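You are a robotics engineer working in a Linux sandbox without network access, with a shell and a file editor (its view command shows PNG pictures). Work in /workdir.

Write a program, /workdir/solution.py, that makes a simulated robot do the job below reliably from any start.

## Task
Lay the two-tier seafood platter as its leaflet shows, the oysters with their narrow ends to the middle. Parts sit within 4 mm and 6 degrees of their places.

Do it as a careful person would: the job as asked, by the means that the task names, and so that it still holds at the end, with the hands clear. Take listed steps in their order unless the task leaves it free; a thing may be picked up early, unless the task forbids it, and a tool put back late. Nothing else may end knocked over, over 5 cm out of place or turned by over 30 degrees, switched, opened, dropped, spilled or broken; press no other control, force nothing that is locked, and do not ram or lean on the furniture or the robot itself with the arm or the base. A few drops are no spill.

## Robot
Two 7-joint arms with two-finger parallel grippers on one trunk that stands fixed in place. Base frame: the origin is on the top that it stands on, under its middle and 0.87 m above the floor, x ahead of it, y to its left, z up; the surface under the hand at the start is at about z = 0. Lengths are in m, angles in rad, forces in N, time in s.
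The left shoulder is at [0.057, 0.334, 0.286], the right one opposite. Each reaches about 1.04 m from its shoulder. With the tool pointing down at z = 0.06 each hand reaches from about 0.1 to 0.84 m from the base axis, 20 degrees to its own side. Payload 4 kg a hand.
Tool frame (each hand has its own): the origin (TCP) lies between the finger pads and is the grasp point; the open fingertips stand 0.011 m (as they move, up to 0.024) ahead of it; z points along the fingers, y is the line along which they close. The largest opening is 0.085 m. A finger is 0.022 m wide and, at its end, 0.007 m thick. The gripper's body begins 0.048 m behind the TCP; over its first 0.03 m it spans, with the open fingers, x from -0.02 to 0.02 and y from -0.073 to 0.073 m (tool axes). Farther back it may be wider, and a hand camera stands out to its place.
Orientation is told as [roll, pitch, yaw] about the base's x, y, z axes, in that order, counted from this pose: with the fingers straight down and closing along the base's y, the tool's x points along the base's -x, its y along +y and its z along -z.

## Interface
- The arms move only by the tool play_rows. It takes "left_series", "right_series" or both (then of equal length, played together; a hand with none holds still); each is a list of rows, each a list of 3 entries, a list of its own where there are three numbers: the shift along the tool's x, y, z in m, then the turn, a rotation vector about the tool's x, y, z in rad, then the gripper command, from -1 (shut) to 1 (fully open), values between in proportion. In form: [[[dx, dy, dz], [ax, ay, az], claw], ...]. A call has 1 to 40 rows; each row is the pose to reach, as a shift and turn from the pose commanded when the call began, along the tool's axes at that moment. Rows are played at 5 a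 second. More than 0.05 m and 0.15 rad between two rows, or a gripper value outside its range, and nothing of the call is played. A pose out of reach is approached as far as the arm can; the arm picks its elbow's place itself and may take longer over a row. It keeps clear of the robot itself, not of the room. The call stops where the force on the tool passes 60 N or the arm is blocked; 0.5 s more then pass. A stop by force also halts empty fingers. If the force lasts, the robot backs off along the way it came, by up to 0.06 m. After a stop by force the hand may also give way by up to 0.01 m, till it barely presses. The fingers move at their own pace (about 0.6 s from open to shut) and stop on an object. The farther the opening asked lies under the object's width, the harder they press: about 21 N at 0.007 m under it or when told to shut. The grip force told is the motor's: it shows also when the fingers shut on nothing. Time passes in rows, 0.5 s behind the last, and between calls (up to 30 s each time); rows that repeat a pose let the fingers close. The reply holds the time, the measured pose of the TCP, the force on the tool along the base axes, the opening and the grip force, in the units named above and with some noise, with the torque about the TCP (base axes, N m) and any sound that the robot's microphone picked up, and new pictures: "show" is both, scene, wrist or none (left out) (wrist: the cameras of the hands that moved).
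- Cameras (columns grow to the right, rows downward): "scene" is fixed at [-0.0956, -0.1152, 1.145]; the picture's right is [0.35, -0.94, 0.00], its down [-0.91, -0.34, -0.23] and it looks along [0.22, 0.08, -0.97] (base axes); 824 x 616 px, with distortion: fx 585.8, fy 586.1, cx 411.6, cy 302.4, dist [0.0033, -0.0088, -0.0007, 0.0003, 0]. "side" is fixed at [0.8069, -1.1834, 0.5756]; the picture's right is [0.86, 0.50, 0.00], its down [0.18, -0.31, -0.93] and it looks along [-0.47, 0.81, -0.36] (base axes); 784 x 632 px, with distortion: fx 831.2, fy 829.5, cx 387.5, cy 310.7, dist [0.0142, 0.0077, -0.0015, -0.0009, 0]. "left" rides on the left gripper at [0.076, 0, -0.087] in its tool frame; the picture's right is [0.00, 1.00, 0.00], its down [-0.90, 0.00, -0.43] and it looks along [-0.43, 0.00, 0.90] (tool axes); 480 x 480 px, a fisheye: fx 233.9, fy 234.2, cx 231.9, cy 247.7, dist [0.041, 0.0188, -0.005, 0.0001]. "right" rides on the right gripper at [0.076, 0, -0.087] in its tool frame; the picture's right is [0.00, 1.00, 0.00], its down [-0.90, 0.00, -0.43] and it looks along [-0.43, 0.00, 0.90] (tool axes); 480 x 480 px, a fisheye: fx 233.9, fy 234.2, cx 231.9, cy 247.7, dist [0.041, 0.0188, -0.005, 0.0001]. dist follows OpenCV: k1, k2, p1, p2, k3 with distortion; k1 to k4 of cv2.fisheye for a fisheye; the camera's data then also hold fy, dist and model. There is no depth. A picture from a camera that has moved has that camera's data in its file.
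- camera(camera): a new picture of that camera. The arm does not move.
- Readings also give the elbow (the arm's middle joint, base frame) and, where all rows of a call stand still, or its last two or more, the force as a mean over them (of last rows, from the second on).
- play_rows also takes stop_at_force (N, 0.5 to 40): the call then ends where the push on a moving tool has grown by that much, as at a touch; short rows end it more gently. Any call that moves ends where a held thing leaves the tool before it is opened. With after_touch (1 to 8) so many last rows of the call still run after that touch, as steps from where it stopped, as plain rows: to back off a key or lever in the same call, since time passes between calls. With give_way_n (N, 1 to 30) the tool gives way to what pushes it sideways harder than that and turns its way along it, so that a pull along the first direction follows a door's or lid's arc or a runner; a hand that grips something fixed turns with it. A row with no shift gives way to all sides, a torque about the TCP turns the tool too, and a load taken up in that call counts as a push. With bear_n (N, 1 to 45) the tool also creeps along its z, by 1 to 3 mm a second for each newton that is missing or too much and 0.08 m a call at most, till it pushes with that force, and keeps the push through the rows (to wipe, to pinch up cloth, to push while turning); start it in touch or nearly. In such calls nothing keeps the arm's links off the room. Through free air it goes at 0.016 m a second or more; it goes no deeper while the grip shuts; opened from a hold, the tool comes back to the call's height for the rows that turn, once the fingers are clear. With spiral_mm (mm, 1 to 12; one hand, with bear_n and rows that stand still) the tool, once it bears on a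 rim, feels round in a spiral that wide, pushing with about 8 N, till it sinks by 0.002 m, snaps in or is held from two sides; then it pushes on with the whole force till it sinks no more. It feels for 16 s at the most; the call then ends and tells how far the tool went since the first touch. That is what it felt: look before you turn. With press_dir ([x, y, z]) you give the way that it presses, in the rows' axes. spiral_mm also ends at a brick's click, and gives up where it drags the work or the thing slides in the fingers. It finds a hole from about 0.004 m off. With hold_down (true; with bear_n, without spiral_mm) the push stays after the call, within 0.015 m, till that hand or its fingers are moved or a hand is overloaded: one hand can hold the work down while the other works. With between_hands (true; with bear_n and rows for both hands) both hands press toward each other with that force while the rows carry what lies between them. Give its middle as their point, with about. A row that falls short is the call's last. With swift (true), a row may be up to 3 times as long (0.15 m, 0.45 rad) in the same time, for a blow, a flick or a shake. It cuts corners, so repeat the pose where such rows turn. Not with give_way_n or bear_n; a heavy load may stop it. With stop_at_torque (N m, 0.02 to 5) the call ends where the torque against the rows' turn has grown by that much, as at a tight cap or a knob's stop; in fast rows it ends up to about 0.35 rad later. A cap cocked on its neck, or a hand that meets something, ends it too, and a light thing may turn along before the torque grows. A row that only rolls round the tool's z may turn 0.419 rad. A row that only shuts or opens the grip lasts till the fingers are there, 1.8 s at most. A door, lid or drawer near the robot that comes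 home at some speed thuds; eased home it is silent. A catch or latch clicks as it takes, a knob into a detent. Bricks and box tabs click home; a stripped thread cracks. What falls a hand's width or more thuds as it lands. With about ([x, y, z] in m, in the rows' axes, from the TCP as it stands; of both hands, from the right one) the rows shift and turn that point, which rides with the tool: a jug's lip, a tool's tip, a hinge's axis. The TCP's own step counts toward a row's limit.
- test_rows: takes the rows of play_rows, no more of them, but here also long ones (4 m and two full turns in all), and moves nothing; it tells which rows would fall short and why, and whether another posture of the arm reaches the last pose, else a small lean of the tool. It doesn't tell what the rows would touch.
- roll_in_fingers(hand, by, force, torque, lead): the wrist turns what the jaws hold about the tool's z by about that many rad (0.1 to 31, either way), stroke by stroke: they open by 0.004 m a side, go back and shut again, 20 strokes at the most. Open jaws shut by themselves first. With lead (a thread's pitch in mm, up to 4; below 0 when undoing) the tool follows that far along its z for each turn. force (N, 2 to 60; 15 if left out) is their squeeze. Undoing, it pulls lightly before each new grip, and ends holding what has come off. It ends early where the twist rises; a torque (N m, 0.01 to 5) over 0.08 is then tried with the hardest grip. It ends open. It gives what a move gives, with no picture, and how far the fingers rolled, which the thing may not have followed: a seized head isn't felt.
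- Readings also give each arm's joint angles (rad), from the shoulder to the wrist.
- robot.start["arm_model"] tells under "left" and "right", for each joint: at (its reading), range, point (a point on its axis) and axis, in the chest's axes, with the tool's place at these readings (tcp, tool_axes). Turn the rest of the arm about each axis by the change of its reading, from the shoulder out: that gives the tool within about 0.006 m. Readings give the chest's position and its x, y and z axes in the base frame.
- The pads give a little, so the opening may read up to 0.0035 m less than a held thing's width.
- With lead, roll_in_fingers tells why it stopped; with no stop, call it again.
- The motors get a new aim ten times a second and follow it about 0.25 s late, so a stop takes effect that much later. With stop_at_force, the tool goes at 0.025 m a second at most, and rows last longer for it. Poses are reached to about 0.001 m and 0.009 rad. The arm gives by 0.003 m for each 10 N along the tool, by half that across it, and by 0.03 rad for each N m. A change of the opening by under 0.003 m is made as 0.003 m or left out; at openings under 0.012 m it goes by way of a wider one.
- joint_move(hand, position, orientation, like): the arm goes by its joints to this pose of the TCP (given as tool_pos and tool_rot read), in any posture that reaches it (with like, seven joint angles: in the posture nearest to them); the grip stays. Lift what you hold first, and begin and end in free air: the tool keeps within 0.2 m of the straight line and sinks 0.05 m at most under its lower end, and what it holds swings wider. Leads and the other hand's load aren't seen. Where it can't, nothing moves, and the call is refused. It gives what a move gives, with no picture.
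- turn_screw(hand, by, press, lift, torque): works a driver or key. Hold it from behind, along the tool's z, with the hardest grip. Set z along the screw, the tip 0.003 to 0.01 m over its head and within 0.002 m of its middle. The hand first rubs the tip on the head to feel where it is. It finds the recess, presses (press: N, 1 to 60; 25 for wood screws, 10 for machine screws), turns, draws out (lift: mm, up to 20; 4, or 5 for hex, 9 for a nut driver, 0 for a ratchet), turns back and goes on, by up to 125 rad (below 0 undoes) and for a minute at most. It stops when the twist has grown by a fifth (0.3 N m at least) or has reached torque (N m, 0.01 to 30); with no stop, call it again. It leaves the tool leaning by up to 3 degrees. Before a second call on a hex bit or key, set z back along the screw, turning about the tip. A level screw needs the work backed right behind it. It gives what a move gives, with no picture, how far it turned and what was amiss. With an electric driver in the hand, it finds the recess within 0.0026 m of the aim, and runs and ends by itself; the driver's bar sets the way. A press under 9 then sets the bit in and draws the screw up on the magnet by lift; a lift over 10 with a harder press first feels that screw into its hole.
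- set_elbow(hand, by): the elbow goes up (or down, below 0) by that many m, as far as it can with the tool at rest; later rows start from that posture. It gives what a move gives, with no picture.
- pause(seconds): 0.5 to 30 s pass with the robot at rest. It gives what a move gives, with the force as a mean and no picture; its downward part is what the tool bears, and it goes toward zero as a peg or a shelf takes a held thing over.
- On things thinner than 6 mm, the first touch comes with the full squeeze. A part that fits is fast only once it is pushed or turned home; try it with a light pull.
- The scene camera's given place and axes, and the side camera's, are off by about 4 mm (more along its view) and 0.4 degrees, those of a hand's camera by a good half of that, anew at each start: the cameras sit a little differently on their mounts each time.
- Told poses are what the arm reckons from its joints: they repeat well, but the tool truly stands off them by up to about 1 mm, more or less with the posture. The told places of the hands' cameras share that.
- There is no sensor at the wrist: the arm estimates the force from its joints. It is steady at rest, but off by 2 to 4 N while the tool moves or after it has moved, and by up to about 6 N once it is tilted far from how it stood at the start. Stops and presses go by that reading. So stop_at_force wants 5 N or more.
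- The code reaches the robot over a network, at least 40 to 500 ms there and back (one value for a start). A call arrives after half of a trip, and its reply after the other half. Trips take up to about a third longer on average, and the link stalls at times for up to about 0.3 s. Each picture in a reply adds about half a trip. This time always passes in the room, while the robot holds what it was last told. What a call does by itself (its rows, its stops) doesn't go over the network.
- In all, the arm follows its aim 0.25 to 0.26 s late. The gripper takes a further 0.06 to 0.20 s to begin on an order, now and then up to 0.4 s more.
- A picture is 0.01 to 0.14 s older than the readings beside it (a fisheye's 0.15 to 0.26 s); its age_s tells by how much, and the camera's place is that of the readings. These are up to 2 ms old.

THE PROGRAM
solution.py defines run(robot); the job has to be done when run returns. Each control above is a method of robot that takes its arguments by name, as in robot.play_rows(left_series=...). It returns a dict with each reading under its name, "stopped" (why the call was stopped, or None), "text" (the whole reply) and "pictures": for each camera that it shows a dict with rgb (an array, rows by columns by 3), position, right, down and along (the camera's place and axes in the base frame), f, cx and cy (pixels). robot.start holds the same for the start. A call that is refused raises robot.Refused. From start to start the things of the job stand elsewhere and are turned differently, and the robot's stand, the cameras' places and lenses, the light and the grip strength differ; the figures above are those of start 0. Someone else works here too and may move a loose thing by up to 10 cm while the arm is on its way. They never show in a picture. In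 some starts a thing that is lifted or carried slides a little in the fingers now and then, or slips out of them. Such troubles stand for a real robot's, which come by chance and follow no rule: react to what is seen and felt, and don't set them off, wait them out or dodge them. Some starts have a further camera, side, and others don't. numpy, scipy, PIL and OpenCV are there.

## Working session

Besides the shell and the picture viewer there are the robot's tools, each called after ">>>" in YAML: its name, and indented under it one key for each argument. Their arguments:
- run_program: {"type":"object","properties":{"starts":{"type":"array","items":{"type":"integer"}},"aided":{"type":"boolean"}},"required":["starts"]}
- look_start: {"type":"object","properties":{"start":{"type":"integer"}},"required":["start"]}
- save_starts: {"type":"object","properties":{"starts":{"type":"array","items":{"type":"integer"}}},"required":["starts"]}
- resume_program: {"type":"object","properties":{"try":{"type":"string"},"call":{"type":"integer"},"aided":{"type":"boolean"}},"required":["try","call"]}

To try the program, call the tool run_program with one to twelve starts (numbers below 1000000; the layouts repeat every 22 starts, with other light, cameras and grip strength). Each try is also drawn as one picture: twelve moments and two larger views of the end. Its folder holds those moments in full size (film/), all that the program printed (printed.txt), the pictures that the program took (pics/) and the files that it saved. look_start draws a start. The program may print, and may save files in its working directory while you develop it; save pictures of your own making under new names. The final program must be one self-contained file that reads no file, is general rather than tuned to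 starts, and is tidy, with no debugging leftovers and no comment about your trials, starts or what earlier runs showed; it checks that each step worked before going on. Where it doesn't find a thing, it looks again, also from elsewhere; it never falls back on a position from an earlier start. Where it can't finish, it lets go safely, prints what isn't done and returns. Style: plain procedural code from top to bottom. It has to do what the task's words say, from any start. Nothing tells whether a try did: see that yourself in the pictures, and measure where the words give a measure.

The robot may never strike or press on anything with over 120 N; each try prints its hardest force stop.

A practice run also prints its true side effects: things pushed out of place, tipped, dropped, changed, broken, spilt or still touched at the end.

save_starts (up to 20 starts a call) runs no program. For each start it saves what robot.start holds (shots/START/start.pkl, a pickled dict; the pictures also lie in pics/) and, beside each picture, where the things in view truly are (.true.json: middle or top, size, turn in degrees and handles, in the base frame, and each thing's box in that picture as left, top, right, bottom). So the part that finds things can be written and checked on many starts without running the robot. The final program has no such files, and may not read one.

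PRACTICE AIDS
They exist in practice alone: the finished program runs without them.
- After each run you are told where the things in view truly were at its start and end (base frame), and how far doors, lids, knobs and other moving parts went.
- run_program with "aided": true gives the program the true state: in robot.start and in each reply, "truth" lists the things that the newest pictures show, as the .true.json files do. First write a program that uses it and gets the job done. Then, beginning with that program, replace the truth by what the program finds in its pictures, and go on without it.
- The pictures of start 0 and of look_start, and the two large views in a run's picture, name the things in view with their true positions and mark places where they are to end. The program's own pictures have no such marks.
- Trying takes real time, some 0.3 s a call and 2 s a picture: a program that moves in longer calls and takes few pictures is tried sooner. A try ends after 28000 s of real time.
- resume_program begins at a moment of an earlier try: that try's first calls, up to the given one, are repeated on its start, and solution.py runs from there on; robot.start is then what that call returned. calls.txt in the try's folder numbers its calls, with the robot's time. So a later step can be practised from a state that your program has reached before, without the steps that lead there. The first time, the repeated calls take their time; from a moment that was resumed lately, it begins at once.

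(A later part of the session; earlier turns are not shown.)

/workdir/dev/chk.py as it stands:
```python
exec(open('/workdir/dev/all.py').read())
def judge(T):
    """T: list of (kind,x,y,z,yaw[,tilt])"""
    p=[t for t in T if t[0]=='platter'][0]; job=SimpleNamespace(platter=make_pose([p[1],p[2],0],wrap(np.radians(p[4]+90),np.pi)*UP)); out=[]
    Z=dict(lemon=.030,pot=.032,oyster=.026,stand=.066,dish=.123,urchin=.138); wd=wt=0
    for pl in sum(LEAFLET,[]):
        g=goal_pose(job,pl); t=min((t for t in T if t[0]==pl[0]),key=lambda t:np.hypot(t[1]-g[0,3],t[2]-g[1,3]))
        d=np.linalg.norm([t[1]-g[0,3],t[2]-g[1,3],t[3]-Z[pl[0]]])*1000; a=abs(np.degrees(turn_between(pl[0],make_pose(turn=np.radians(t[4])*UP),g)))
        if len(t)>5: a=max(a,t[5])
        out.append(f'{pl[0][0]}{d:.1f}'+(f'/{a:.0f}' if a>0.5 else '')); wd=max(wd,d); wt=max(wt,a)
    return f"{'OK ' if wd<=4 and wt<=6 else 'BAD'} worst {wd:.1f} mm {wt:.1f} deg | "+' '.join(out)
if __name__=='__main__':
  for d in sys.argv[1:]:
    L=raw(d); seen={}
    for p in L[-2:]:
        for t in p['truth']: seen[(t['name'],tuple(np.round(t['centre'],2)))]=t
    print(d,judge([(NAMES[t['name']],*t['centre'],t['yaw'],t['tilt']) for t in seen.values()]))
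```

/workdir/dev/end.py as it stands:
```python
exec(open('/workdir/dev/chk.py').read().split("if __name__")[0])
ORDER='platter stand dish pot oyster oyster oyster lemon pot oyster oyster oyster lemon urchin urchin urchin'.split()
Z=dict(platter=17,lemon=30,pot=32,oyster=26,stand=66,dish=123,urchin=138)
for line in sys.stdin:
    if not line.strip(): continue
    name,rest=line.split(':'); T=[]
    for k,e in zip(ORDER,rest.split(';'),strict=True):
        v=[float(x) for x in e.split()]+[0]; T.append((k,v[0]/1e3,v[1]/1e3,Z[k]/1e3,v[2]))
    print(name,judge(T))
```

View /workdir/runs/017_start125/film.png

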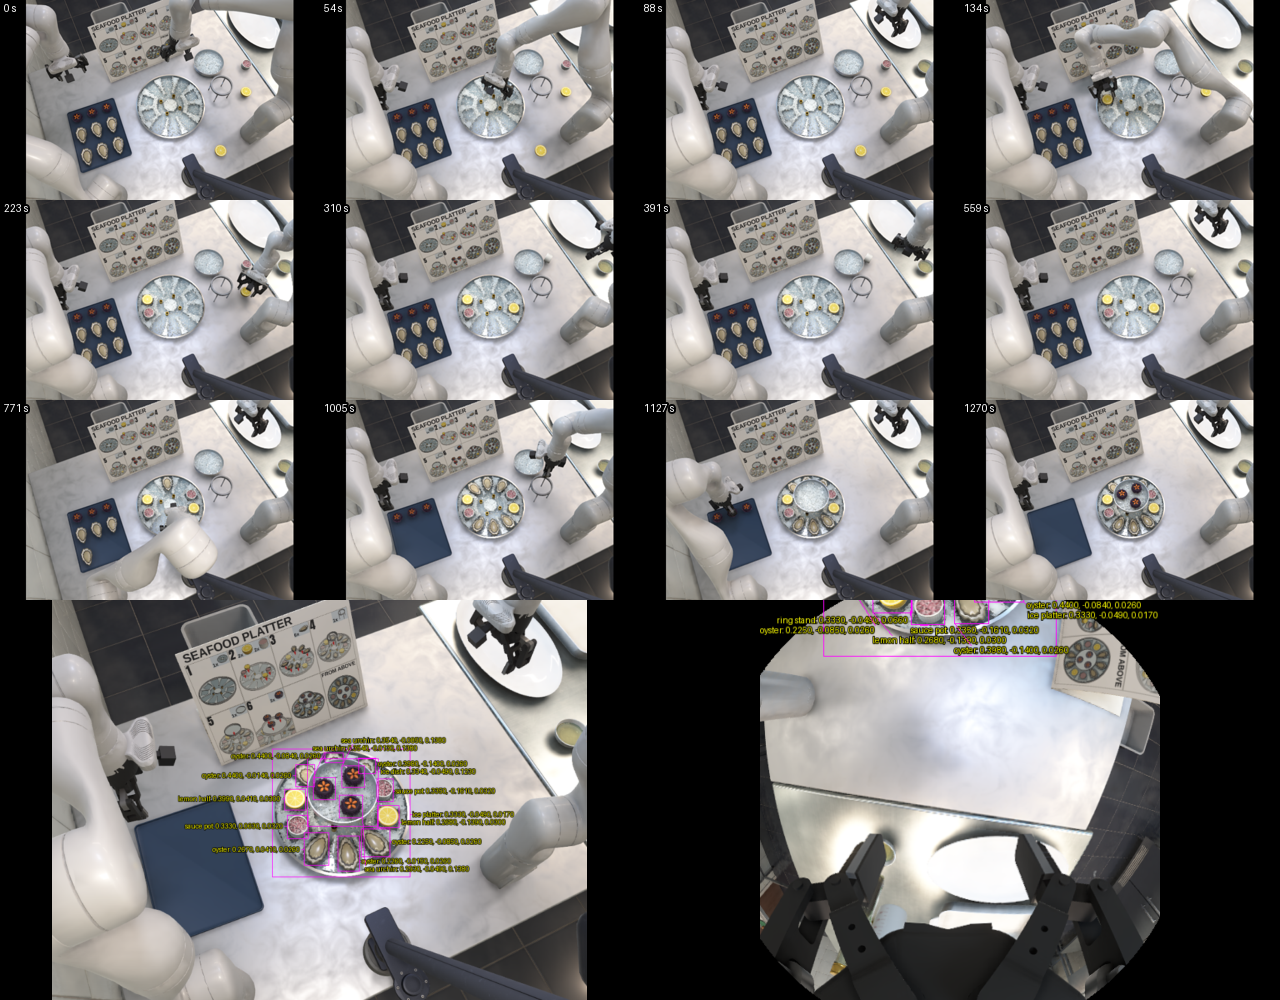

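>>> run_program:
  starts: [133,134,135,136,137,138,139,140,141,142,143]

```text
start 133: the program ran to its end; ended at 939 s after 373 calls; force stops 0; side effects: none; picture: runs/018_start133/film.png
truly, at the start (base frame, m): ice platter middle [0.378, 0.067, 0.017], turned -90.0 degrees; ring stand middle [0.13, -0.089, 0.05], turned -152.0 degrees; ice dish middle [0.529, -0.307, 0.017], turned -83.0 degrees; sauce pot middle [0.494, -0.172, 0.016], turned 96.0 degrees; oyster middle [0.334, 0.468, 0.014], turned 1.0 degrees; oyster middle [0.336, 0.396, 0.014], turned 6.0 degrees; oyster middle [0.338, 0.324, 0.014], turned -4.0 degrees; lemon half middle [0.284, -0.294, 0.014], turned -58.0 degrees; sauce pot middle [0.293, -0.186, 0.016], turned 36.0 degrees; oyster middle [0.438, 0.47, 0.014], turned 1.0 degrees; oyster middle [0.44, 0.399, 0.014], turned 6.0 degrees; oyster middle [0.442, 0.326, 0.014], turned -4.0 degrees; lemon half middle [0.102, -0.213, 0.014], turned -50.0 degrees; sea urchin middle [0.531, 0.473, 0.018], turned -89.0 degrees; sea urchin middle [0.533, 0.401, 0.018], turned -89.0 degrees; sea urchin middle [0.534, 0.329, 0.018], turned -89.0 degrees
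truly, at the end (base frame, m): ice platter middle [0.302, 0.024, 0.017], turned -90.0 degrees; ring stand middle [0.301, 0.024, 0.066], turned 180.0 degrees; ice dish middle [0.302, 0.025, 0.123], turned -84.0 degrees; sauce pot middle [0.302, -0.088, 0.032], turned 50.0 degrees; oyster middle [0.195, 0.059, 0.026], turned 162.0 degrees; oyster middle [0.409, 0.058, 0.026], turned 18.0 degrees; oyster middle [0.409, -0.011, 0.026], turned -18.0 degrees; lemon half middle [0.368, 0.114, 0.03], turned -14.0 degrees; sauce pot middle [0.302, 0.135, 0.032], turned 35.0 degrees; oyster middle [0.236, 0.115, 0.026], turned 126.0 degrees; oyster middle [0.194, -0.01, 0.026], turned -162.0 degrees; oyster middle [0.367, -0.067, 0.026], turned -54.0 degrees; lemon half middle [0.236, -0.066, 0.03], turned -65.0 degrees; sea urchin middle [0.323, -0.012, 0.138], turned -90.0 degrees; sea urchin middle [0.323, 0.06, 0.138], turned -90.0 degrees; sea urchin middle [0.261, 0.025, 0.138], turned -19.0 degrees
Looking for the platter again: the views of the sockets do not agree
The platter is laid.

start 134: the program ran to its end; ended at 1118 s after 407 calls; force stops 0; side effects: none; picture: runs/018_start134/film.png
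truly, at the start (base frame, m): ice platter middle [0.383, -0.049, 0.017], turned -90.0 degrees; ring stand middle [0.273, -0.347, 0.05], turned -87.0 degrees; ice dish middle [0.457, -0.31, 0.017], turned -94.0 degrees; sauce pot middle [0.161, -0.327, 0.016], turned 5.0 degrees; oyster middle [0.244, 0.395, 0.014], turned -18.0 degrees; oyster middle [0.222, 0.326, 0.014], turned -13.0 degrees; oyster middle [0.201, 0.258, 0.014], turned -23.0 degrees; lemon half middle [0.165, -0.544, 0.014], turned 84.0 degrees; sauce pot middle [0.227, -0.462, 0.016], turned 5.0 degrees; oyster middle [0.343, 0.364, 0.014], turned -18.0 degrees; oyster middle [0.321, 0.295, 0.014], turned -13.0 degrees; oyster middle [0.3, 0.226, 0.014], turned -23.0 degrees; lemon half middle [0.384, -0.45, 0.014], turned 24.0 degrees; sea urchin middle [0.431, 0.336, 0.018], turned -108.0 degrees; sea urchin middle [0.41, 0.267, 0.018], turned -108.0 degrees; sea urchin middle [0.388, 0.199, 0.018], turned -108.0 degrees
truly, at the end (base frame, m): ice platter middle [0.294, -0.041, 0.017], turned -90.0 degrees; ring stand middle [0.294, -0.04, 0.066], turned -91.0 degrees; ice dish middle [0.295, -0.041, 0.123], turned -93.0 degrees; sauce pot middle [0.295, 0.07, 0.032], turned 19.0 degrees; oyster middle [0.401, -0.007, 0.026], turned 18.0 degrees; oyster middle [0.187, -0.075, 0.026], turned -163.0 degrees; oyster middle [0.403, -0.076, 0.026], turned -18.0 degrees; lemon half middle [0.229, -0.132, 0.03], turned 129.0 degrees; sauce pot middle [0.294, -0.154, 0.032], turned 20.0 degrees; oyster middle [0.188, -0.005, 0.026], turned 162.0 degrees; oyster middle [0.229, 0.051, 0.026], turned 126.0 degrees; oyster middle [0.36, -0.131, 0.026], turned -55.0 degrees; lemon half middle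 [0.361, 0.049, 0.03], turned 25.0 degrees; sea urchin middle [0.316, -0.077, 0.138], turned -90.0 degrees; sea urchin middle [0.253, -0.041, 0.138], turned -162.0 degrees; sea urchin middle [0.317, -0.004, 0.138], turned -90.0 degrees
Looking for the platter again: the views of the sockets do not agree
The platter is laid.

start 135: the program ran to its end; ended at 1002 s after 358 calls; force stops 0; side effects: none; picture: runs/018_start135/film.png
truly, at the start (base frame, m): ice platter middle [0.323, -0.158, 0.017], turned -89.0 degrees; ring stand middle [0.275, -0.4, 0.05], turned -90.0 degrees; ice dish middle [0.467, -0.441, 0.017], turned -96.0 degrees; sauce pot middle [0.178, -0.581, 0.016], turned 80.0 degrees; oyster middle [0.233, 0.224, 0.014], turned 2.0 degrees; oyster middle [0.235, 0.152, 0.014], turned 7.0 degrees; oyster middle [0.237, 0.08, 0.014], turned -3.0 degrees; lemon half middle [0.106, -0.442, 0.014], turned -19.0 degrees; sauce pot middle [0.283, -0.55, 0.016], turned 111.0 degrees; oyster middle [0.336, 0.227, 0.014], turned 2.0 degrees; oyster middle [0.339, 0.155, 0.014], turned 7.0 degrees; oyster middle [0.341, 0.083, 0.014], turned -3.0 degrees; lemon half middle [0.4, -0.584, 0.014], turned -123.0 degrees; sea urchin middle [0.429, 0.23, 0.018], turned -88.0 degrees; sea urchin middle [0.431, 0.158, 0.018], turned -88.0 degrees; sea urchin middle [0.433, 0.086, 0.018], turned -88.0 degrees
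truly, at the end (base frame, m): ice platter middle [0.323, -0.158, 0.017], turned -89.0 degrees; ring stand middle [0.323, -0.159, 0.066], turned -89.0 degrees; ice dish middle [0.323, -0.157, 0.123], turned -92.0 degrees; sauce pot middle [0.326, -0.269, 0.032], turned 82.0 degrees; oyster middle [0.428, -0.121, 0.026], turned 19.0 degrees; oyster middle [0.215, -0.125, 0.026], turned 163.0 degrees; oyster middle [0.254, -0.069, 0.026], turned 127.0 degrees; lemon half middle [0.386, -0.066, 0.03], turned 88.0 degrees; sauce pot middle [0.32, -0.046, 0.032], turned 112.0 degrees; oyster middle [0.43, -0.19, 0.026], turned -17.0 degrees; oyster middle [0.216, -0.196, 0.026], turned -161.0 degrees; oyster middle [0.391, -0.247, 0.026], turned -53.0 degrees; lemon half middle [0.259, -0.25, 0.03], turned -77.0 degrees; sea urchin middle [0.342, -0.122, 0.138], turned -90.0 degrees; sea urchin middle [0.281, -0.159, 0.138], turned -89.0 degrees; sea urchin middle [0.344, -0.193, 0.138], turned -162.0 degrees
The platter is laid.

start 136: the program ran to its end; ended at 912 s after 368 calls; force stops 0; side effects: none; picture: runs/018_start136/film.png
truly, at the start (base frame, m): ice platter middle [0.391, 0.052, 0.017], turned -88.0 degrees; ring stand middle [0.153, -0.198, 0.05], turned -100.0 degrees; ice dish middle [0.434, -0.254, 0.017], turned 79.0 degrees; sauce pot middle [0.155, -0.314, 0.016], turned -128.0 degrees; oyster middle [0.314, 0.43, 0.014], turned -2.0 degrees; oyster middle [0.312, 0.358, 0.014], turned 3.0 degrees; oyster middle [0.31, 0.286, 0.014], turned -7.0 degrees; lemon half middle [0.235, -0.302, 0.014], turned 82.0 degrees; sauce pot middle [0.339, -0.407, 0.016], turned 55.0 degrees; oyster middle [0.418, 0.427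, 0.014], turned -2.0 degrees; oyster middle [0.416, 0.355, 0.014], turned 3.0 degrees; oyster middle [0.414, 0.283, 0.014], turned -7.0 degrees; lemon half middle [0.236, -0.374, 0.014], turned -96.0 degrees; sea urchin middle [0.51, 0.424, 0.018], turned -92.0 degrees; sea urchin middle [0.508, 0.352, 0.018], turned -92.0 degrees; sea urchin middle [0.506, 0.28, 0.018], turned -92.0 degrees
truly, at the end (base frame, m): ice platter middle [0.391, 0.052, 0.017], turned -88.0 degrees; ring stand middle [0.391, 0.052, 0.066], turned -89.0 degrees; ice dish middle [0.391, 0.053, 0.123], turned 81.0 degrees; sauce pot middle [0.395, -0.059, 0.032], turned -172.0 degrees; oyster middle [0.285, 0.014, 0.026], turned -161.0 degrees; oyster middle [0.499, 0.02, 0.026], turned -16.0 degrees; oyster middle [0.283, 0.084, 0.026], turned 164.0 degrees; lemon half middle [0.327, -0.039, 0.03], turned 84.0 degrees; sauce pot middle [0.388, 0.164, 0.032], turned 57.0 degrees; oyster middle [0.323, 0.141, 0.026], turned 128.0 degrees; oyster middle [0.497, 0.09, 0.026], turned 20.0 degrees; oyster middle [0.461, -0.037, 0.026], turned -52.0 degrees; lemon half middle [0.454, 0.145, 0.03], turned -79.0 degrees; sea urchin middle [0.413, 0.017, 0.138], turned -88.0 degrees; sea urchin middle [0.41, 0.09, 0.138], turned -88.0 degrees; sea urchin middle [0.349, 0.051, 0.138], turned -89.0 degrees
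The platter is laid.

start 137: the program ran to its end; ended at 970 s after 360 calls; force stops 0; side effects: none; picture: runs/018_start137/film.png
truly, at the start (base frame, m): ice platter middle [0.336, 0.058, 0.017], turned -92.0 degrees; ring stand middle [0.092, -0.106, 0.05], turned 4.0 degrees; ice dish middle [0.492, -0.259, 0.017], turned -91.0 degrees; sauce pot middle [0.412, -0.387, 0.016], turned -139.0 degrees; oyster middle [0.257, 0.478, 0.014], turned -12.0 degrees; oyster middle [0.243, 0.408, 0.014], turned -7.0 degrees; oyster middle [0.228, 0.337, 0.014], turned -17.0 degrees; lemon half middle [0.03, -0.225, 0.014], turned 89.0 degrees; sauce pot middle [0.279, -0.243, 0.016], turned -155.0 degrees; oyster middle [0.359, 0.457, 0.014], turned -12.0 degrees; oyster middle [0.344, 0.386, 0.014], turned -7.0 degrees; oyster middle [0.33, 0.316, 0.014], turned -17.0 degrees; lemon half middle [0.182, -0.318, 0.014], turned -35.0 degrees; sea urchin middle [0.45, 0.438, 0.018], turned -102.0 degrees; sea urchin middle [0.435, 0.367, 0.018], turned -102.0 degrees; sea urchin middle [0.42, 0.297, 0.018], turned -102.0 degrees
truly, at the end (base frame, m): ice platter middle [0.336, 0.058, 0.017], turned -92.0 degrees; ring stand middle [0.335, 0.058, 0.066], turned -2.0 degrees; ice dish middle [0.336, 0.058, 0.123], turned -93.0 degrees; sauce pot middle [0.34, 0.17, 0.032], turned -141.0 degrees; oyster middle [0.442, 0.019, 0.026], turned -21.0 degrees; oyster middle [0.228, 0.028, 0.026], turned -165.0 degrees; oyster middle [0.398, -0.036, 0.026], turned -56.0 degrees; lemon half middle [0.405, 0.145, 0.03], turned -153.0 degrees; sauce pot middle [0.332, -0.054, 0.032], turned 158.0 degrees; oyster middle [0.273, 0.151, 0.026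], turned 124.0 degrees; oyster middle [0.444, 0.089, 0.026], turned 16.0 degrees; oyster middle [0.231, 0.097, 0.026], turned 160.0 degrees; lemon half middle [0.266, -0.03, 0.03], turned -83.0 degrees; sea urchin middle [0.355, 0.021, 0.138], turned -93.0 degrees; sea urchin middle [0.294, 0.06, 0.138], turned -166.0 degrees; sea urchin middle [0.358, 0.093, 0.138], turned -93.0 degrees
The platter is laid.

start 138: the program ran to its end; ended at 982 s after 376 calls; force stops 0; side effects: none; picture: runs/018_start138/film.png
truly, at the start (base frame, m): ice platter middle [0.368, 0.044, 0.017], turned -89.0 degrees; ring stand middle [0.267, -0.246, 0.05], turned -100.0 degrees; ice dish middle [0.462, -0.238, 0.017], turned -90.0 degrees; sauce pot middle [0.116, -0.151, 0.016], turned 80.0 degrees; oyster middle [0.27, 0.431, 0.014], turned -4.0 degrees; oyster middle [0.265, 0.36, 0.014], turned 1.0 degrees; oyster middle [0.26, 0.288, 0.014], turned -9.0 degrees; lemon half middle [0.12, 0.009, 0.014], turned -124.0 degrees; sauce pot middle [0.512, -0.393, 0.016], turned -47.0 degrees; oyster middle [0.374, 0.424, 0.014], turned -4.0 degrees; oyster middle [0.369, 0.352, 0.014], turned 1.0 degrees; oyster middle [0.364, 0.28, 0.014], turned -9.0 degrees; lemon half middle [0.183, -0.376, 0.014], turned -6.0 degrees; sea urchin middle [0.466, 0.418, 0.018], turned -94.0 degrees; sea urchin middle [0.461, 0.346, 0.018], turned -94.0 degrees; sea urchin middle [0.456, 0.274, 0.018], turned -94.0 degrees
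truly, at the end (base frame, m): ice platter middle [0.363, 0.016, 0.017], turned -89.0 degrees; ring stand middle [0.362, 0.016, 0.066], turned -89.0 degrees; ice dish middle [0.361, 0.016, 0.123], turned -86.0 degrees; sauce pot middle [0.359, 0.128, 0.032], turned 82.0 degrees; oyster middle [0.256, -0.022, 0.026], turned -161.0 degrees; oyster middle [0.255, 0.048, 0.026], turned 163.0 degrees; oyster middle [0.47, -0.017, 0.026], turned -17.0 degrees; lemon half middle [0.427, 0.108, 0.03], turned -169.0 degrees; sauce pot middle [0.365, -0.096, 0.032], turned -46.0 degrees; oyster middle [0.295, 0.104, 0.026], turned 127.0 degrees; oyster middle [0.43, -0.074, 0.026], turned -53.0 degrees; oyster middle [0.47, 0.053, 0.026], turned 19.0 degrees; lemon half middle [0.299, -0.076, 0.03], turned -35.0 degrees; sea urchin middle [0.384, -0.02, 0.138], turned -17.0 degrees; sea urchin middle [0.32, 0.015, 0.138], turned -162.0 degrees; sea urchin middle [0.383, 0.053, 0.138], turned -89.0 degrees
Looking for the platter again: the views of the sockets do not agree
The platter is laid.

start 139: the program ran to its end; ended at 987 s after 389 calls; force stops 0; side effects: none; picture: runs/018_start139/film.png
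truly, at the start (base frame, m): ice platter middle [0.39, 0.039, 0.017], turned -89.0 degrees; ring stand middle [0.164, -0.239, 0.05], turned -85.0 degrees; ice dish middle [0.476, -0.263, 0.017], turned -91.0 degrees; sauce pot middle [0.47, -0.399, 0.016], turned 92.0 degrees; oyster middle [0.197, 0.446, 0.014], turned 10.0 degrees; oyster middle [0.209, 0.375, 0.014], turned 15.0 degrees; oyster middle [0.222, 0.304, 0.014], turned 5.0 degrees; lemon half middle [0.16, -0.065, 0.014], turned -76.0 degrees; sauce pot middle [0.265, -0.368, 0.016], turned 9.0 degrees; oyster middle [0.3, 0.463, 0.014], turned 10.0 degrees; oyster middle [0.312, 0.392, 0.014], turned 15.0 degrees; oyster middle [0.324, 0.321, 0.014], turned 5.0 degrees; lemon half middle [0.337, -0.171, 0.014], turned 16.0 degrees; sea urchin middle [0.391, 0.479, 0.018], turned -80.0 degrees; sea urchin middle [0.403, 0.408, 0.018], turned -80.0 degrees; sea urchin middle [0.415, 0.337, 0.018], turned -80.0 degrees
truly, at the end (base frame, m): ice platter middle [0.39, 0.039, 0.017], turned -89.0 degrees; ring stand middle [0.39, 0.04, 0.066], turned -89.0 degrees; ice dish middle [0.39, 0.041, 0.123], turned -85.0 degrees; sauce pot middle [0.388, 0.151, 0.032], turned 93.0 degrees; oyster middle [0.283, 0.002, 0.026], turned -160.0 degrees; oyster middle [0.458, -0.05, 0.026], turned -53.0 degrees; oyster middle [0.497, 0.006, 0.026], turned -17.0 degrees; lemon half middle [0.454, 0.13, 0.03], turned -105.0 degrees; sauce pot middle [0.391, -0.074, 0.032], turned -5.0 degrees; oyster middle [0.322, 0.128, 0.026], turned 128.0 degrees; oyster middle [0.282, 0.071, 0.026], turned 163.0 degrees; oyster middle [0.496, 0.076, 0.026], turned 19.0 degrees; lemon half middle [0.325, -0.053, 0.03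], turned 2.0 degrees; sea urchin middle [0.411, 0.003, 0.138], turned -18.0 degrees; sea urchin middle [0.348, 0.039, 0.138], turned -17.0 degrees; sea urchin middle [0.41, 0.076, 0.138], turned -90.0 degrees
The platter is laid.

start 140: the program ran to its end; ended at 868 s after 345 calls; force stops 0; side effects: none; picture: runs/018_start140/film.png
truly, at the start (base frame, m): ice platter middle [0.337, 0.054, 0.017], turned -93.0 degrees; ring stand middle [0.275, -0.2, 0.05], turned -90.0 degrees; ice dish middle [0.443, -0.252, 0.017], turned -109.0 degrees; sauce pot middle [0.559, -0.398, 0.016], turned -79.0 degrees; oyster middle [0.297, 0.432, 0.014], turned 1.0 degrees; oyster middle [0.298, 0.36, 0.014], turned 6.0 degrees; oyster middle [0.3, 0.288, 0.014], turned -4.0 degrees; lemon half middle [0.339, -0.443, 0.014], turned -35.0 degrees; sauce pot middle [0.061, -0.167, 0.016], turned -129.0 degrees; oyster middle [0.401, 0.434, 0.014], turned 1.0 degrees; oyster middle [0.402, 0.362, 0.014], turned 6.0 degrees; oyster middle [0.404, 0.29, 0.014], turned -4.0 degrees; lemon half middle [0.177, -0.365, 0.014], turned -150.0 degrees; sea urchin middle [0.493, 0.436, 0.018], turned -89.0 degrees; sea urchin middle [0.495, 0.364, 0.018], turned -89.0 degrees; sea urchin middle [0.497, 0.293, 0.018], turned -89.0 degrees
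truly, at the end (base frame, m): ice platter middle [0.337, 0.054, 0.017], turned -93.0 degrees; ring stand middle [0.337, 0.055, 0.066], turned -93.0 degrees; ice dish middle [0.337, 0.055, 0.123], turned -114.0 degrees; sauce pot middle [0.345, 0.166, 0.032], turned -38.0 degrees; oyster middle [0.233, 0.096, 0.026], turned 159.0 degrees; oyster middle [0.442, 0.013, 0.026], turned -22.0 degrees; oyster middle [0.447, 0.082, 0.026], turned 14.0 degrees; lemon half middle [0.266, -0.032, 0.03], turned -39.0 degrees; sauce pot middle [0.33, -0.057, 0.032], turned 153.0 degrees; oyster middle [0.228, 0.026, 0.026], turned -166.0 degrees; oyster middle [0.397, -0.04, 0.026], turned -58.0 degrees; oyster middle [0.277, 0.15, 0.026], turned 123.0 degrees; lemon half middle [0.409, 0.141, 0.03], turned -138.0 degrees; sea urchin middle [0.356, 0.017, 0.138], turned -94.0 degrees; sea urchin middle [0.296, 0.057, 0.138], turned -23.0 degrees; sea urchin middle [0.36, 0.089, 0.138], turned -167.0 degrees
The platter is laid.

start 141: the program ran to its end; ended at 1137 s after 435 calls; force stops 0; side effects: none; picture: runs/018_start141/film.png
truly, at the start (base frame, m): ice platter middle [0.377, -0.143, 0.017], turned -89.0 degrees; ring stand middle [0.171, -0.461, 0.05], turned -148.0 degrees; ice dish middle [0.435, -0.43, 0.017], turned -90.0 degrees; sauce pot middle [0.291, -0.368, 0.016], turned 69.0 degrees; oyster middle [0.235, 0.268, 0.014], turned -7.0 degrees; oyster middle [0.227, 0.197, 0.014], turned -2.0 degrees; oyster middle [0.218, 0.125, 0.014], turned -12.0 degrees; lemon half middle [0.363, -0.602, 0.014], turned 178.0 degrees; sauce pot middle [0.293, -0.508, 0.016], turned 12.0 degrees; oyster middle [0.338, 0.256, 0.014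], turned -7.0 degrees; oyster middle [0.33, 0.185, 0.014], turned -2.0 degrees; oyster middle [0.322, 0.113, 0.014], turned -12.0 degrees; lemon half middle [0.438, -0.558, 0.014], turned 152.0 degrees; sea urchin middle [0.43, 0.246, 0.018], turned -97.0 degrees; sea urchin middle [0.422, 0.174, 0.018], turned -97.0 degrees; sea urchin middle [0.414, 0.103, 0.018], turned -97.0 degrees
truly, at the end (base frame, m): ice platter middle [0.377, -0.143, 0.017], turned -89.0 degrees; ring stand middle [0.377, -0.143, 0.066], turned -180.0 degrees; ice dish middle [0.377, -0.142, 0.123], turned -85.0 degrees; sauce pot middle [0.379, -0.256, 0.032], turned 41.0 degrees; oyster middle [0.27, -0.11, 0.026], turned 163.0 degrees; oyster middle [0.483, -0.106, 0.026], turned 19.0 degrees; oyster middle [0.484, -0.176, 0.026], turned -17.0 degrees; lemon half middle [0.312, -0.235, 0.03], turned 179.0 degrees; sauce pot middle [0.375, -0.031, 0.032], turned -2.0 degrees; oyster middle [0.308, -0.054, 0.026], turned 127.0 degrees; oyster middle [0.445, -0.233, 0.026], turned -53.0 degrees; oyster middle [0.27, -0.18, 0.026], turned -161.0 degrees; lemon half middle [0.44, -0.051, 0.03], turned 154.0 degrees; sea urchin middle [0.397, -0.106, 0.138], turned -91.0 degrees; sea urchin middle [0.335, -0.143, 0.138], turned -90.0 degrees; sea urchin middle [0.398, -0.179, 0.138], turned -90.0 degrees
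Trying again: stopped in row 11 (left hand): the held thing left the tool; the commanded pose is now the measured one
Trying again: things round the urchin have moved
The platter is laid.

start 142: the program ran to its end; ended at 1076 s after 410 calls; force stops 0; side effects: none; picture: runs/018_start142/film.png
truly, at the start (base frame, m): ice platter middle [0.37, 0.05, 0.017], turned -90.0 degrees; ring stand middle [0.107, -0.208, 0.05], turned -169.0 degrees; ice dish middle [0.523, -0.314, 0.017], turned 67.0 degrees; sauce pot middle [0.311, -0.275, 0.016], turned 59.0 degrees; oyster middle [0.243, 0.44, 0.014], turned 13.0 degrees; oyster middle [0.26, 0.37, 0.014], turned 18.0 degrees; oyster middle [0.277, 0.3, 0.014], turned 8.0 degrees; lemon half middle [0.332, -0.176, 0.014], turned -72.0 degrees; sauce pot middle [0.463, -0.156, 0.016], turned -16.0 degrees; oyster middle [0.344, 0.465, 0.014], turned 13.0 degrees; oyster middle [0.361, 0.395, 0.014], turned 18.0 degrees; oyster middle [0.378, 0.324, 0.014], turned 8.0 degrees; lemon half middle [0.229, -0.31, 0.014], turned -65.0 degrees; sea urchin middle [0.434, 0.486, 0.018], turned -77.0 degrees; sea urchin middle [0.451, 0.416, 0.018], turned -77.0 degrees; sea urchin middle [0.468, 0.346, 0.018], turned -77.0 degrees
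truly, at the end (base frame, m): ice platter middle [0.37, 0.05, 0.017], turned -90.0 degrees; ring stand middle [0.369, 0.05, 0.066], turned -180.0 degrees; ice dish middle [0.371, 0.05, 0.123], turned 64.0 degrees; sauce pot middle [0.37, 0.162, 0.032], turned 63.0 degrees; oyster middle [0.264, 0.015, 0.026], turned -162.0 degrees; oyster middle [0.477, 0.015, 0.026], turned -18.0 degrees; oyster middle [0.477, 0.085, 0.026], turned 18.0 degrees; lemon half middle [0.435, 0.14, 0.03], turned -74.0 degrees; sauce pot middle [0.37, -0.062, 0.032], turned -16.0 degrees; oyster middle [0.436, -0.042, 0.026], turned -54.0 degrees; oyster middle [0.262, 0.085, 0.026], turned 162.0 degrees; oyster middle [0.305, 0.141, 0.026], turned 126.0 degrees; lemon half middle [0.304, -0.041, 0.03], turned -125.0 degrees; sea urchin middle [0.391, 0.086, 0.138], turned -92.0 degrees; sea urchin middle [0.328, 0.05, 0.138], turned -19.0 degrees; sea urchin middle [0.392, 0.013, 0.138], turned -90.0 degrees
Trying again: things round the pot have moved
Trying again: stopped in row 10 (left hand): the held thing left the tool; the commanded pose is now the measured one
The platter is laid.

start 143: the program ran to its end; ended at 1014 s after 393 calls; force stops 0; side effects: none; picture: runs/018_start143/film.png
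truly, at the start (base frame, m): ice platter middle [0.354, 0.017, 0.017], turned -90.0 degrees; ring stand middle [0.378, -0.211, 0.05], turned -90.0 degrees; ice dish middle [0.59, -0.287, 0.017], turned 19.0 degrees; sauce pot middle [0.251, -0.247, 0.016], turned -171.0 degrees; oyster middle [0.261, 0.416, 0.014], turned 2.0 degrees; oyster middle [0.263, 0.344, 0.014], turned 7.0 degrees; oyster middle [0.265, 0.272, 0.014], turned -3.0 degrees; lemon half middle [0.157, -0.393, 0.014], turned -71.0 degrees; sauce pot middle [0.28, -0.447, 0.016], turned -136.0 degrees; oyster middle [0.365, 0.419, 0.014], turned 2.0 degrees; oyster middle [0.367, 0.347, 0.014], turned 7.0 degrees; oyster middle [0.369, 0.275, 0.014], turned -3.0 degrees; lemon half middle [0.465, -0.455, 0.014], turned -178.0 degrees; sea urchin middle [0.457, 0.422, 0.018], turned -88.0 degrees; sea urchin middle [0.46, 0.35, 0.018], turned -88.0 degrees; sea urchin middle [0.462, 0.278, 0.018], turned -88.0 degrees
truly, at the end (base frame, m): ice platter middle [0.354, 0.017, 0.017], turned -90.0 degrees; ring stand middle [0.354, 0.017, 0.066], turned -90.0 degrees; ice dish middle [0.354, 0.016, 0.123], turned 26.0 degrees; sauce pot middle [0.353, 0.129, 0.032], turned -126.0 degrees; oyster middle [0.246, -0.018, 0.026], turned -162.0 degrees; oyster middle [0.46, -0.018, 0.026], turned -18.0 degrees; oyster middle [0.246, 0.051, 0.026], turned 162.0 degrees; lemon half middle [0.287, -0.074, 0.03], turned -101.0 degrees; sauce pot middle [0.353, -0.094, 0.032], turned -137.0 degrees; oyster middle [0.288, 0.107, 0.026], turned 126.0 degrees; oyster middle [0.461, 0.052, 0.026], turned 18.0 degrees; oyster middle [0.418, -0.075, 0.026], turned -54.0 degrees; lemon half middle [0.419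, 0.107, 0.03], turned -118.0 degrees; sea urchin middle [0.375, -0.021, 0.138], turned -89.0 degrees; sea urchin middle [0.375, 0.052, 0.138], turned -91.0 degrees; sea urchin middle [0.311, 0.017, 0.138], turned -90.0 degrees
The platter is laid.
```

```bash
cd /workdir; python3 dev/end.py <<'EOF'
133: 302 24 -90;301 24 180;302 25;302 -88;195 59 162;409 58 18;409 -11 -18;368 114;302 135;236 115 126;194 -10 -162;367 -67 -54;236 -66;323 -12 -90;323 60 -90;261 25 -19
134: 294 -41 -90;294 -40 -91;295 -41;295 70;401 -7 18;187 -75 -163;403 -76 -18;229 -132;294 -154;188 -5 162;229 51 126;360 -131 -55;361 49;316 -77 -90;253 -41 -162;317 -4 -90
135: 323 -158 -89;323 -159 -89;323 -157;326 -269;428 -121 19;215 -125 163;254 -69 127;386 -66;320 -46;430 -190 -17;216 -196 -161;391 -247 -53;259 -250;342 -122 -90;281 -159 -89;344 -193 -162
136: 391 52 -88;391 52 -89;391 53;395 -59;285 14 -161;499 20 -16;283 84 164;327 -39;388 164;323 141 128;497 90 20;461 -37 -52;454 145;413 17 -88;410 90 -88;349 51 -89
137: 336 58 -92;335 58 -2;336 58;340 170;442 19 -21;228 28 -165;398 -36 -56;405 145;332 -54;273 151 124;444 89 16;231 97 160;266 -30;355 21 -93;294 60 -166;358 93 -93
138: 363 16 -89;362 16 -89;361 16;359 128;256 -22 -161;255 48 163;470 -17 -17;427 108;365 -96;295 104 127;430 -74 -53;470 53 19;299 -76;384 -20 -17;320 15 -162;383 53 -89
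139: 390 39 -89;390 40 -89;390 41;388 151;283 2 -160;458 -50 -53;497 6 -17;454 130;391 -74;322 128 128;282 71 163;496 76 19;325 -53;411 3 -18;348 39 -17;410 76 -90
140: 337 54 -93;337 55 -93;337 55;345 166;233 96 159;442 13 -22;447 82 14;266 -32;330 -57;228 26 -166;397 -40 -58;277 150 123;409 141;356 17 -94;296 57 -23;360 89 -167
141: 377 -143 -89;377 -143 -180;377 -142;379 -256;270 -110 163;483 -106 19;484 -176 -17;312 -235;375 -31;308 -54 127;445 -233 -53;270 -180 -161;440 -51;397 -106 -91;335 -143 -90;398 -179 -90
142: 370 50 -90;369 50 -180;371 50;370 162;264 15 -162;477 15 -18;477 85 18;435 140;370 -62;436 -42 -54;262 85 162;305 141 126;304 -41;391 86 -92;328 50 -19;392 13 -90
143: 354 17 -90;354 17 -90;354 16;353 129;246 -18 -162;460 -18 -18;246 51 162;287 -74;353 -94;288 107 126;461 52 18;418 -75 -54;419 107;375 -21 -89;375 52 -91;311 17 -90
EOF
head -22 runs/018_start133/calls.txt | cut -c1-200; ls runs/018_start133/pics | head -12; ls runs/018_start133/pics | wc -l
```

```text
133 OK  worst 1.6 mm 1.0 deg | l0.6 l0.6 p1.0 p0.0 o0.8 o0.4 o0.6 o1.6 o0.9 o0.6 s1.0 d1.0 u0.4 u1.4/1 u0.4
134 OK  worst 2.5 mm 1.0 deg | l1.3 l0.9 p1.4 p1.0 o0.8 o1.6 o1.5 o0.8/1 o0.6/1 o2.5 s1.0/1 d1.0 u2.1 u1.0 u1.1
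135 OK  worst 1.9 mm 1.0 deg | l1.3 l0.4 p1.0 p1.4 o1.0 o1.7 o0.9 o1.9 o0.7 o0.8 s1.0 d1.0 u1.5/1 u0.3 u1.2/1
136 OK  worst 2.3 mm 1.0 deg | l0.4 l2.3 p0.9 p0.9 o0.8 o1.2 o1.2 o0.8/1 o1.3 o1.2 s0.0/1 d1.0 u1.2 u0.5/1 u0.7
137 OK  worst 1.3 mm 2.0 deg | l1.3 l1.1 p0.1 p0.1 o0.4 o0.4 o0.7 o0.9/1 o1.3 o1.0/1 s1.0 d0.0 u0.7/1 u0.5/2 u0.7/1
138 OK  worst 2.0 mm 1.0 deg | l0.4 l0.4 p2.0 p0.0 o1.2 o1.6 o1.2 o1.9 o0.7 o0.3 s1.0 d2.0 u0.4 u1.0/1 u0.6
139 OK  worst 2.0 mm 1.0 deg | l0.8 l0.8 p0.0 p1.4 o0.5 o0.7/1 o1.2 o1.2/1 o0.7 o0.3 s1.0 d2.0 u0.4/1 u0.7 u0.6/1
140 OK  worst 2.3 mm 2.0 deg | l1.5 l1.2 p2.1 p1.4 o2.1/1 o2.3 o1.9 o1.3/1 o1.0/1 o1.0/1 s1.0 d1.0 u0.3/2 u1.2/2 u0.4/1
141 OK  worst 1.7 mm 2.0 deg | l1.3 l0.8 p0.0 p1.0 o0.5 o1.7 o0.3 o1.2 o0.8 o0.3 s0.0/1 d1.0 u0.4/2 u0.7/1 u0.6/1
142 OK  worst 1.5 mm 2.0 deg | l1.0 l0.4 p0.0 p0.0 o0.6 o0.9 o1.5 o0.6 o1.4 o0.6 s1.0 d1.0 u0.4/2 u0.0/1 u1.2
143 OK  worst 2.3 mm 1.0 deg | l1.0 l1.2 p1.0 p1.4 o0.6 o0.6 o1.6 o1.5 o2.3 o0.6 s0.0 d1.0 u1.4/1 u1.0 u1.6/1
1 5.5 s joint_move
2 8.4 s joint_move
3 10.1 s play_rows
4 10.2 s camera
5 13.1 s play_rows
6 13.2 s camera
7 16.0 s play_rows
8 27.6 s joint_move
9 29.4 s play_rows
10 29.4 s camera
11 32.3 s play_rows
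12 32.4 s camera
13 34.2 s joint_move
14 36.6 s play_rows
15 39.1 s joint_move
16 39.1 s camera
17 52.3 s joint_move
18 54.1 s play_rows
19 54.2 s camera
20 57.2 s play_rows
21 57.3 s camera
22 60.2 s play_rows
000_left.json
000_left.png
000_right.json
000_right.png
000_scene.json
000_scene.png
000_side.json
000_side.png
005_left.json
005_left.png
008_left.json
008_left.png
236
```

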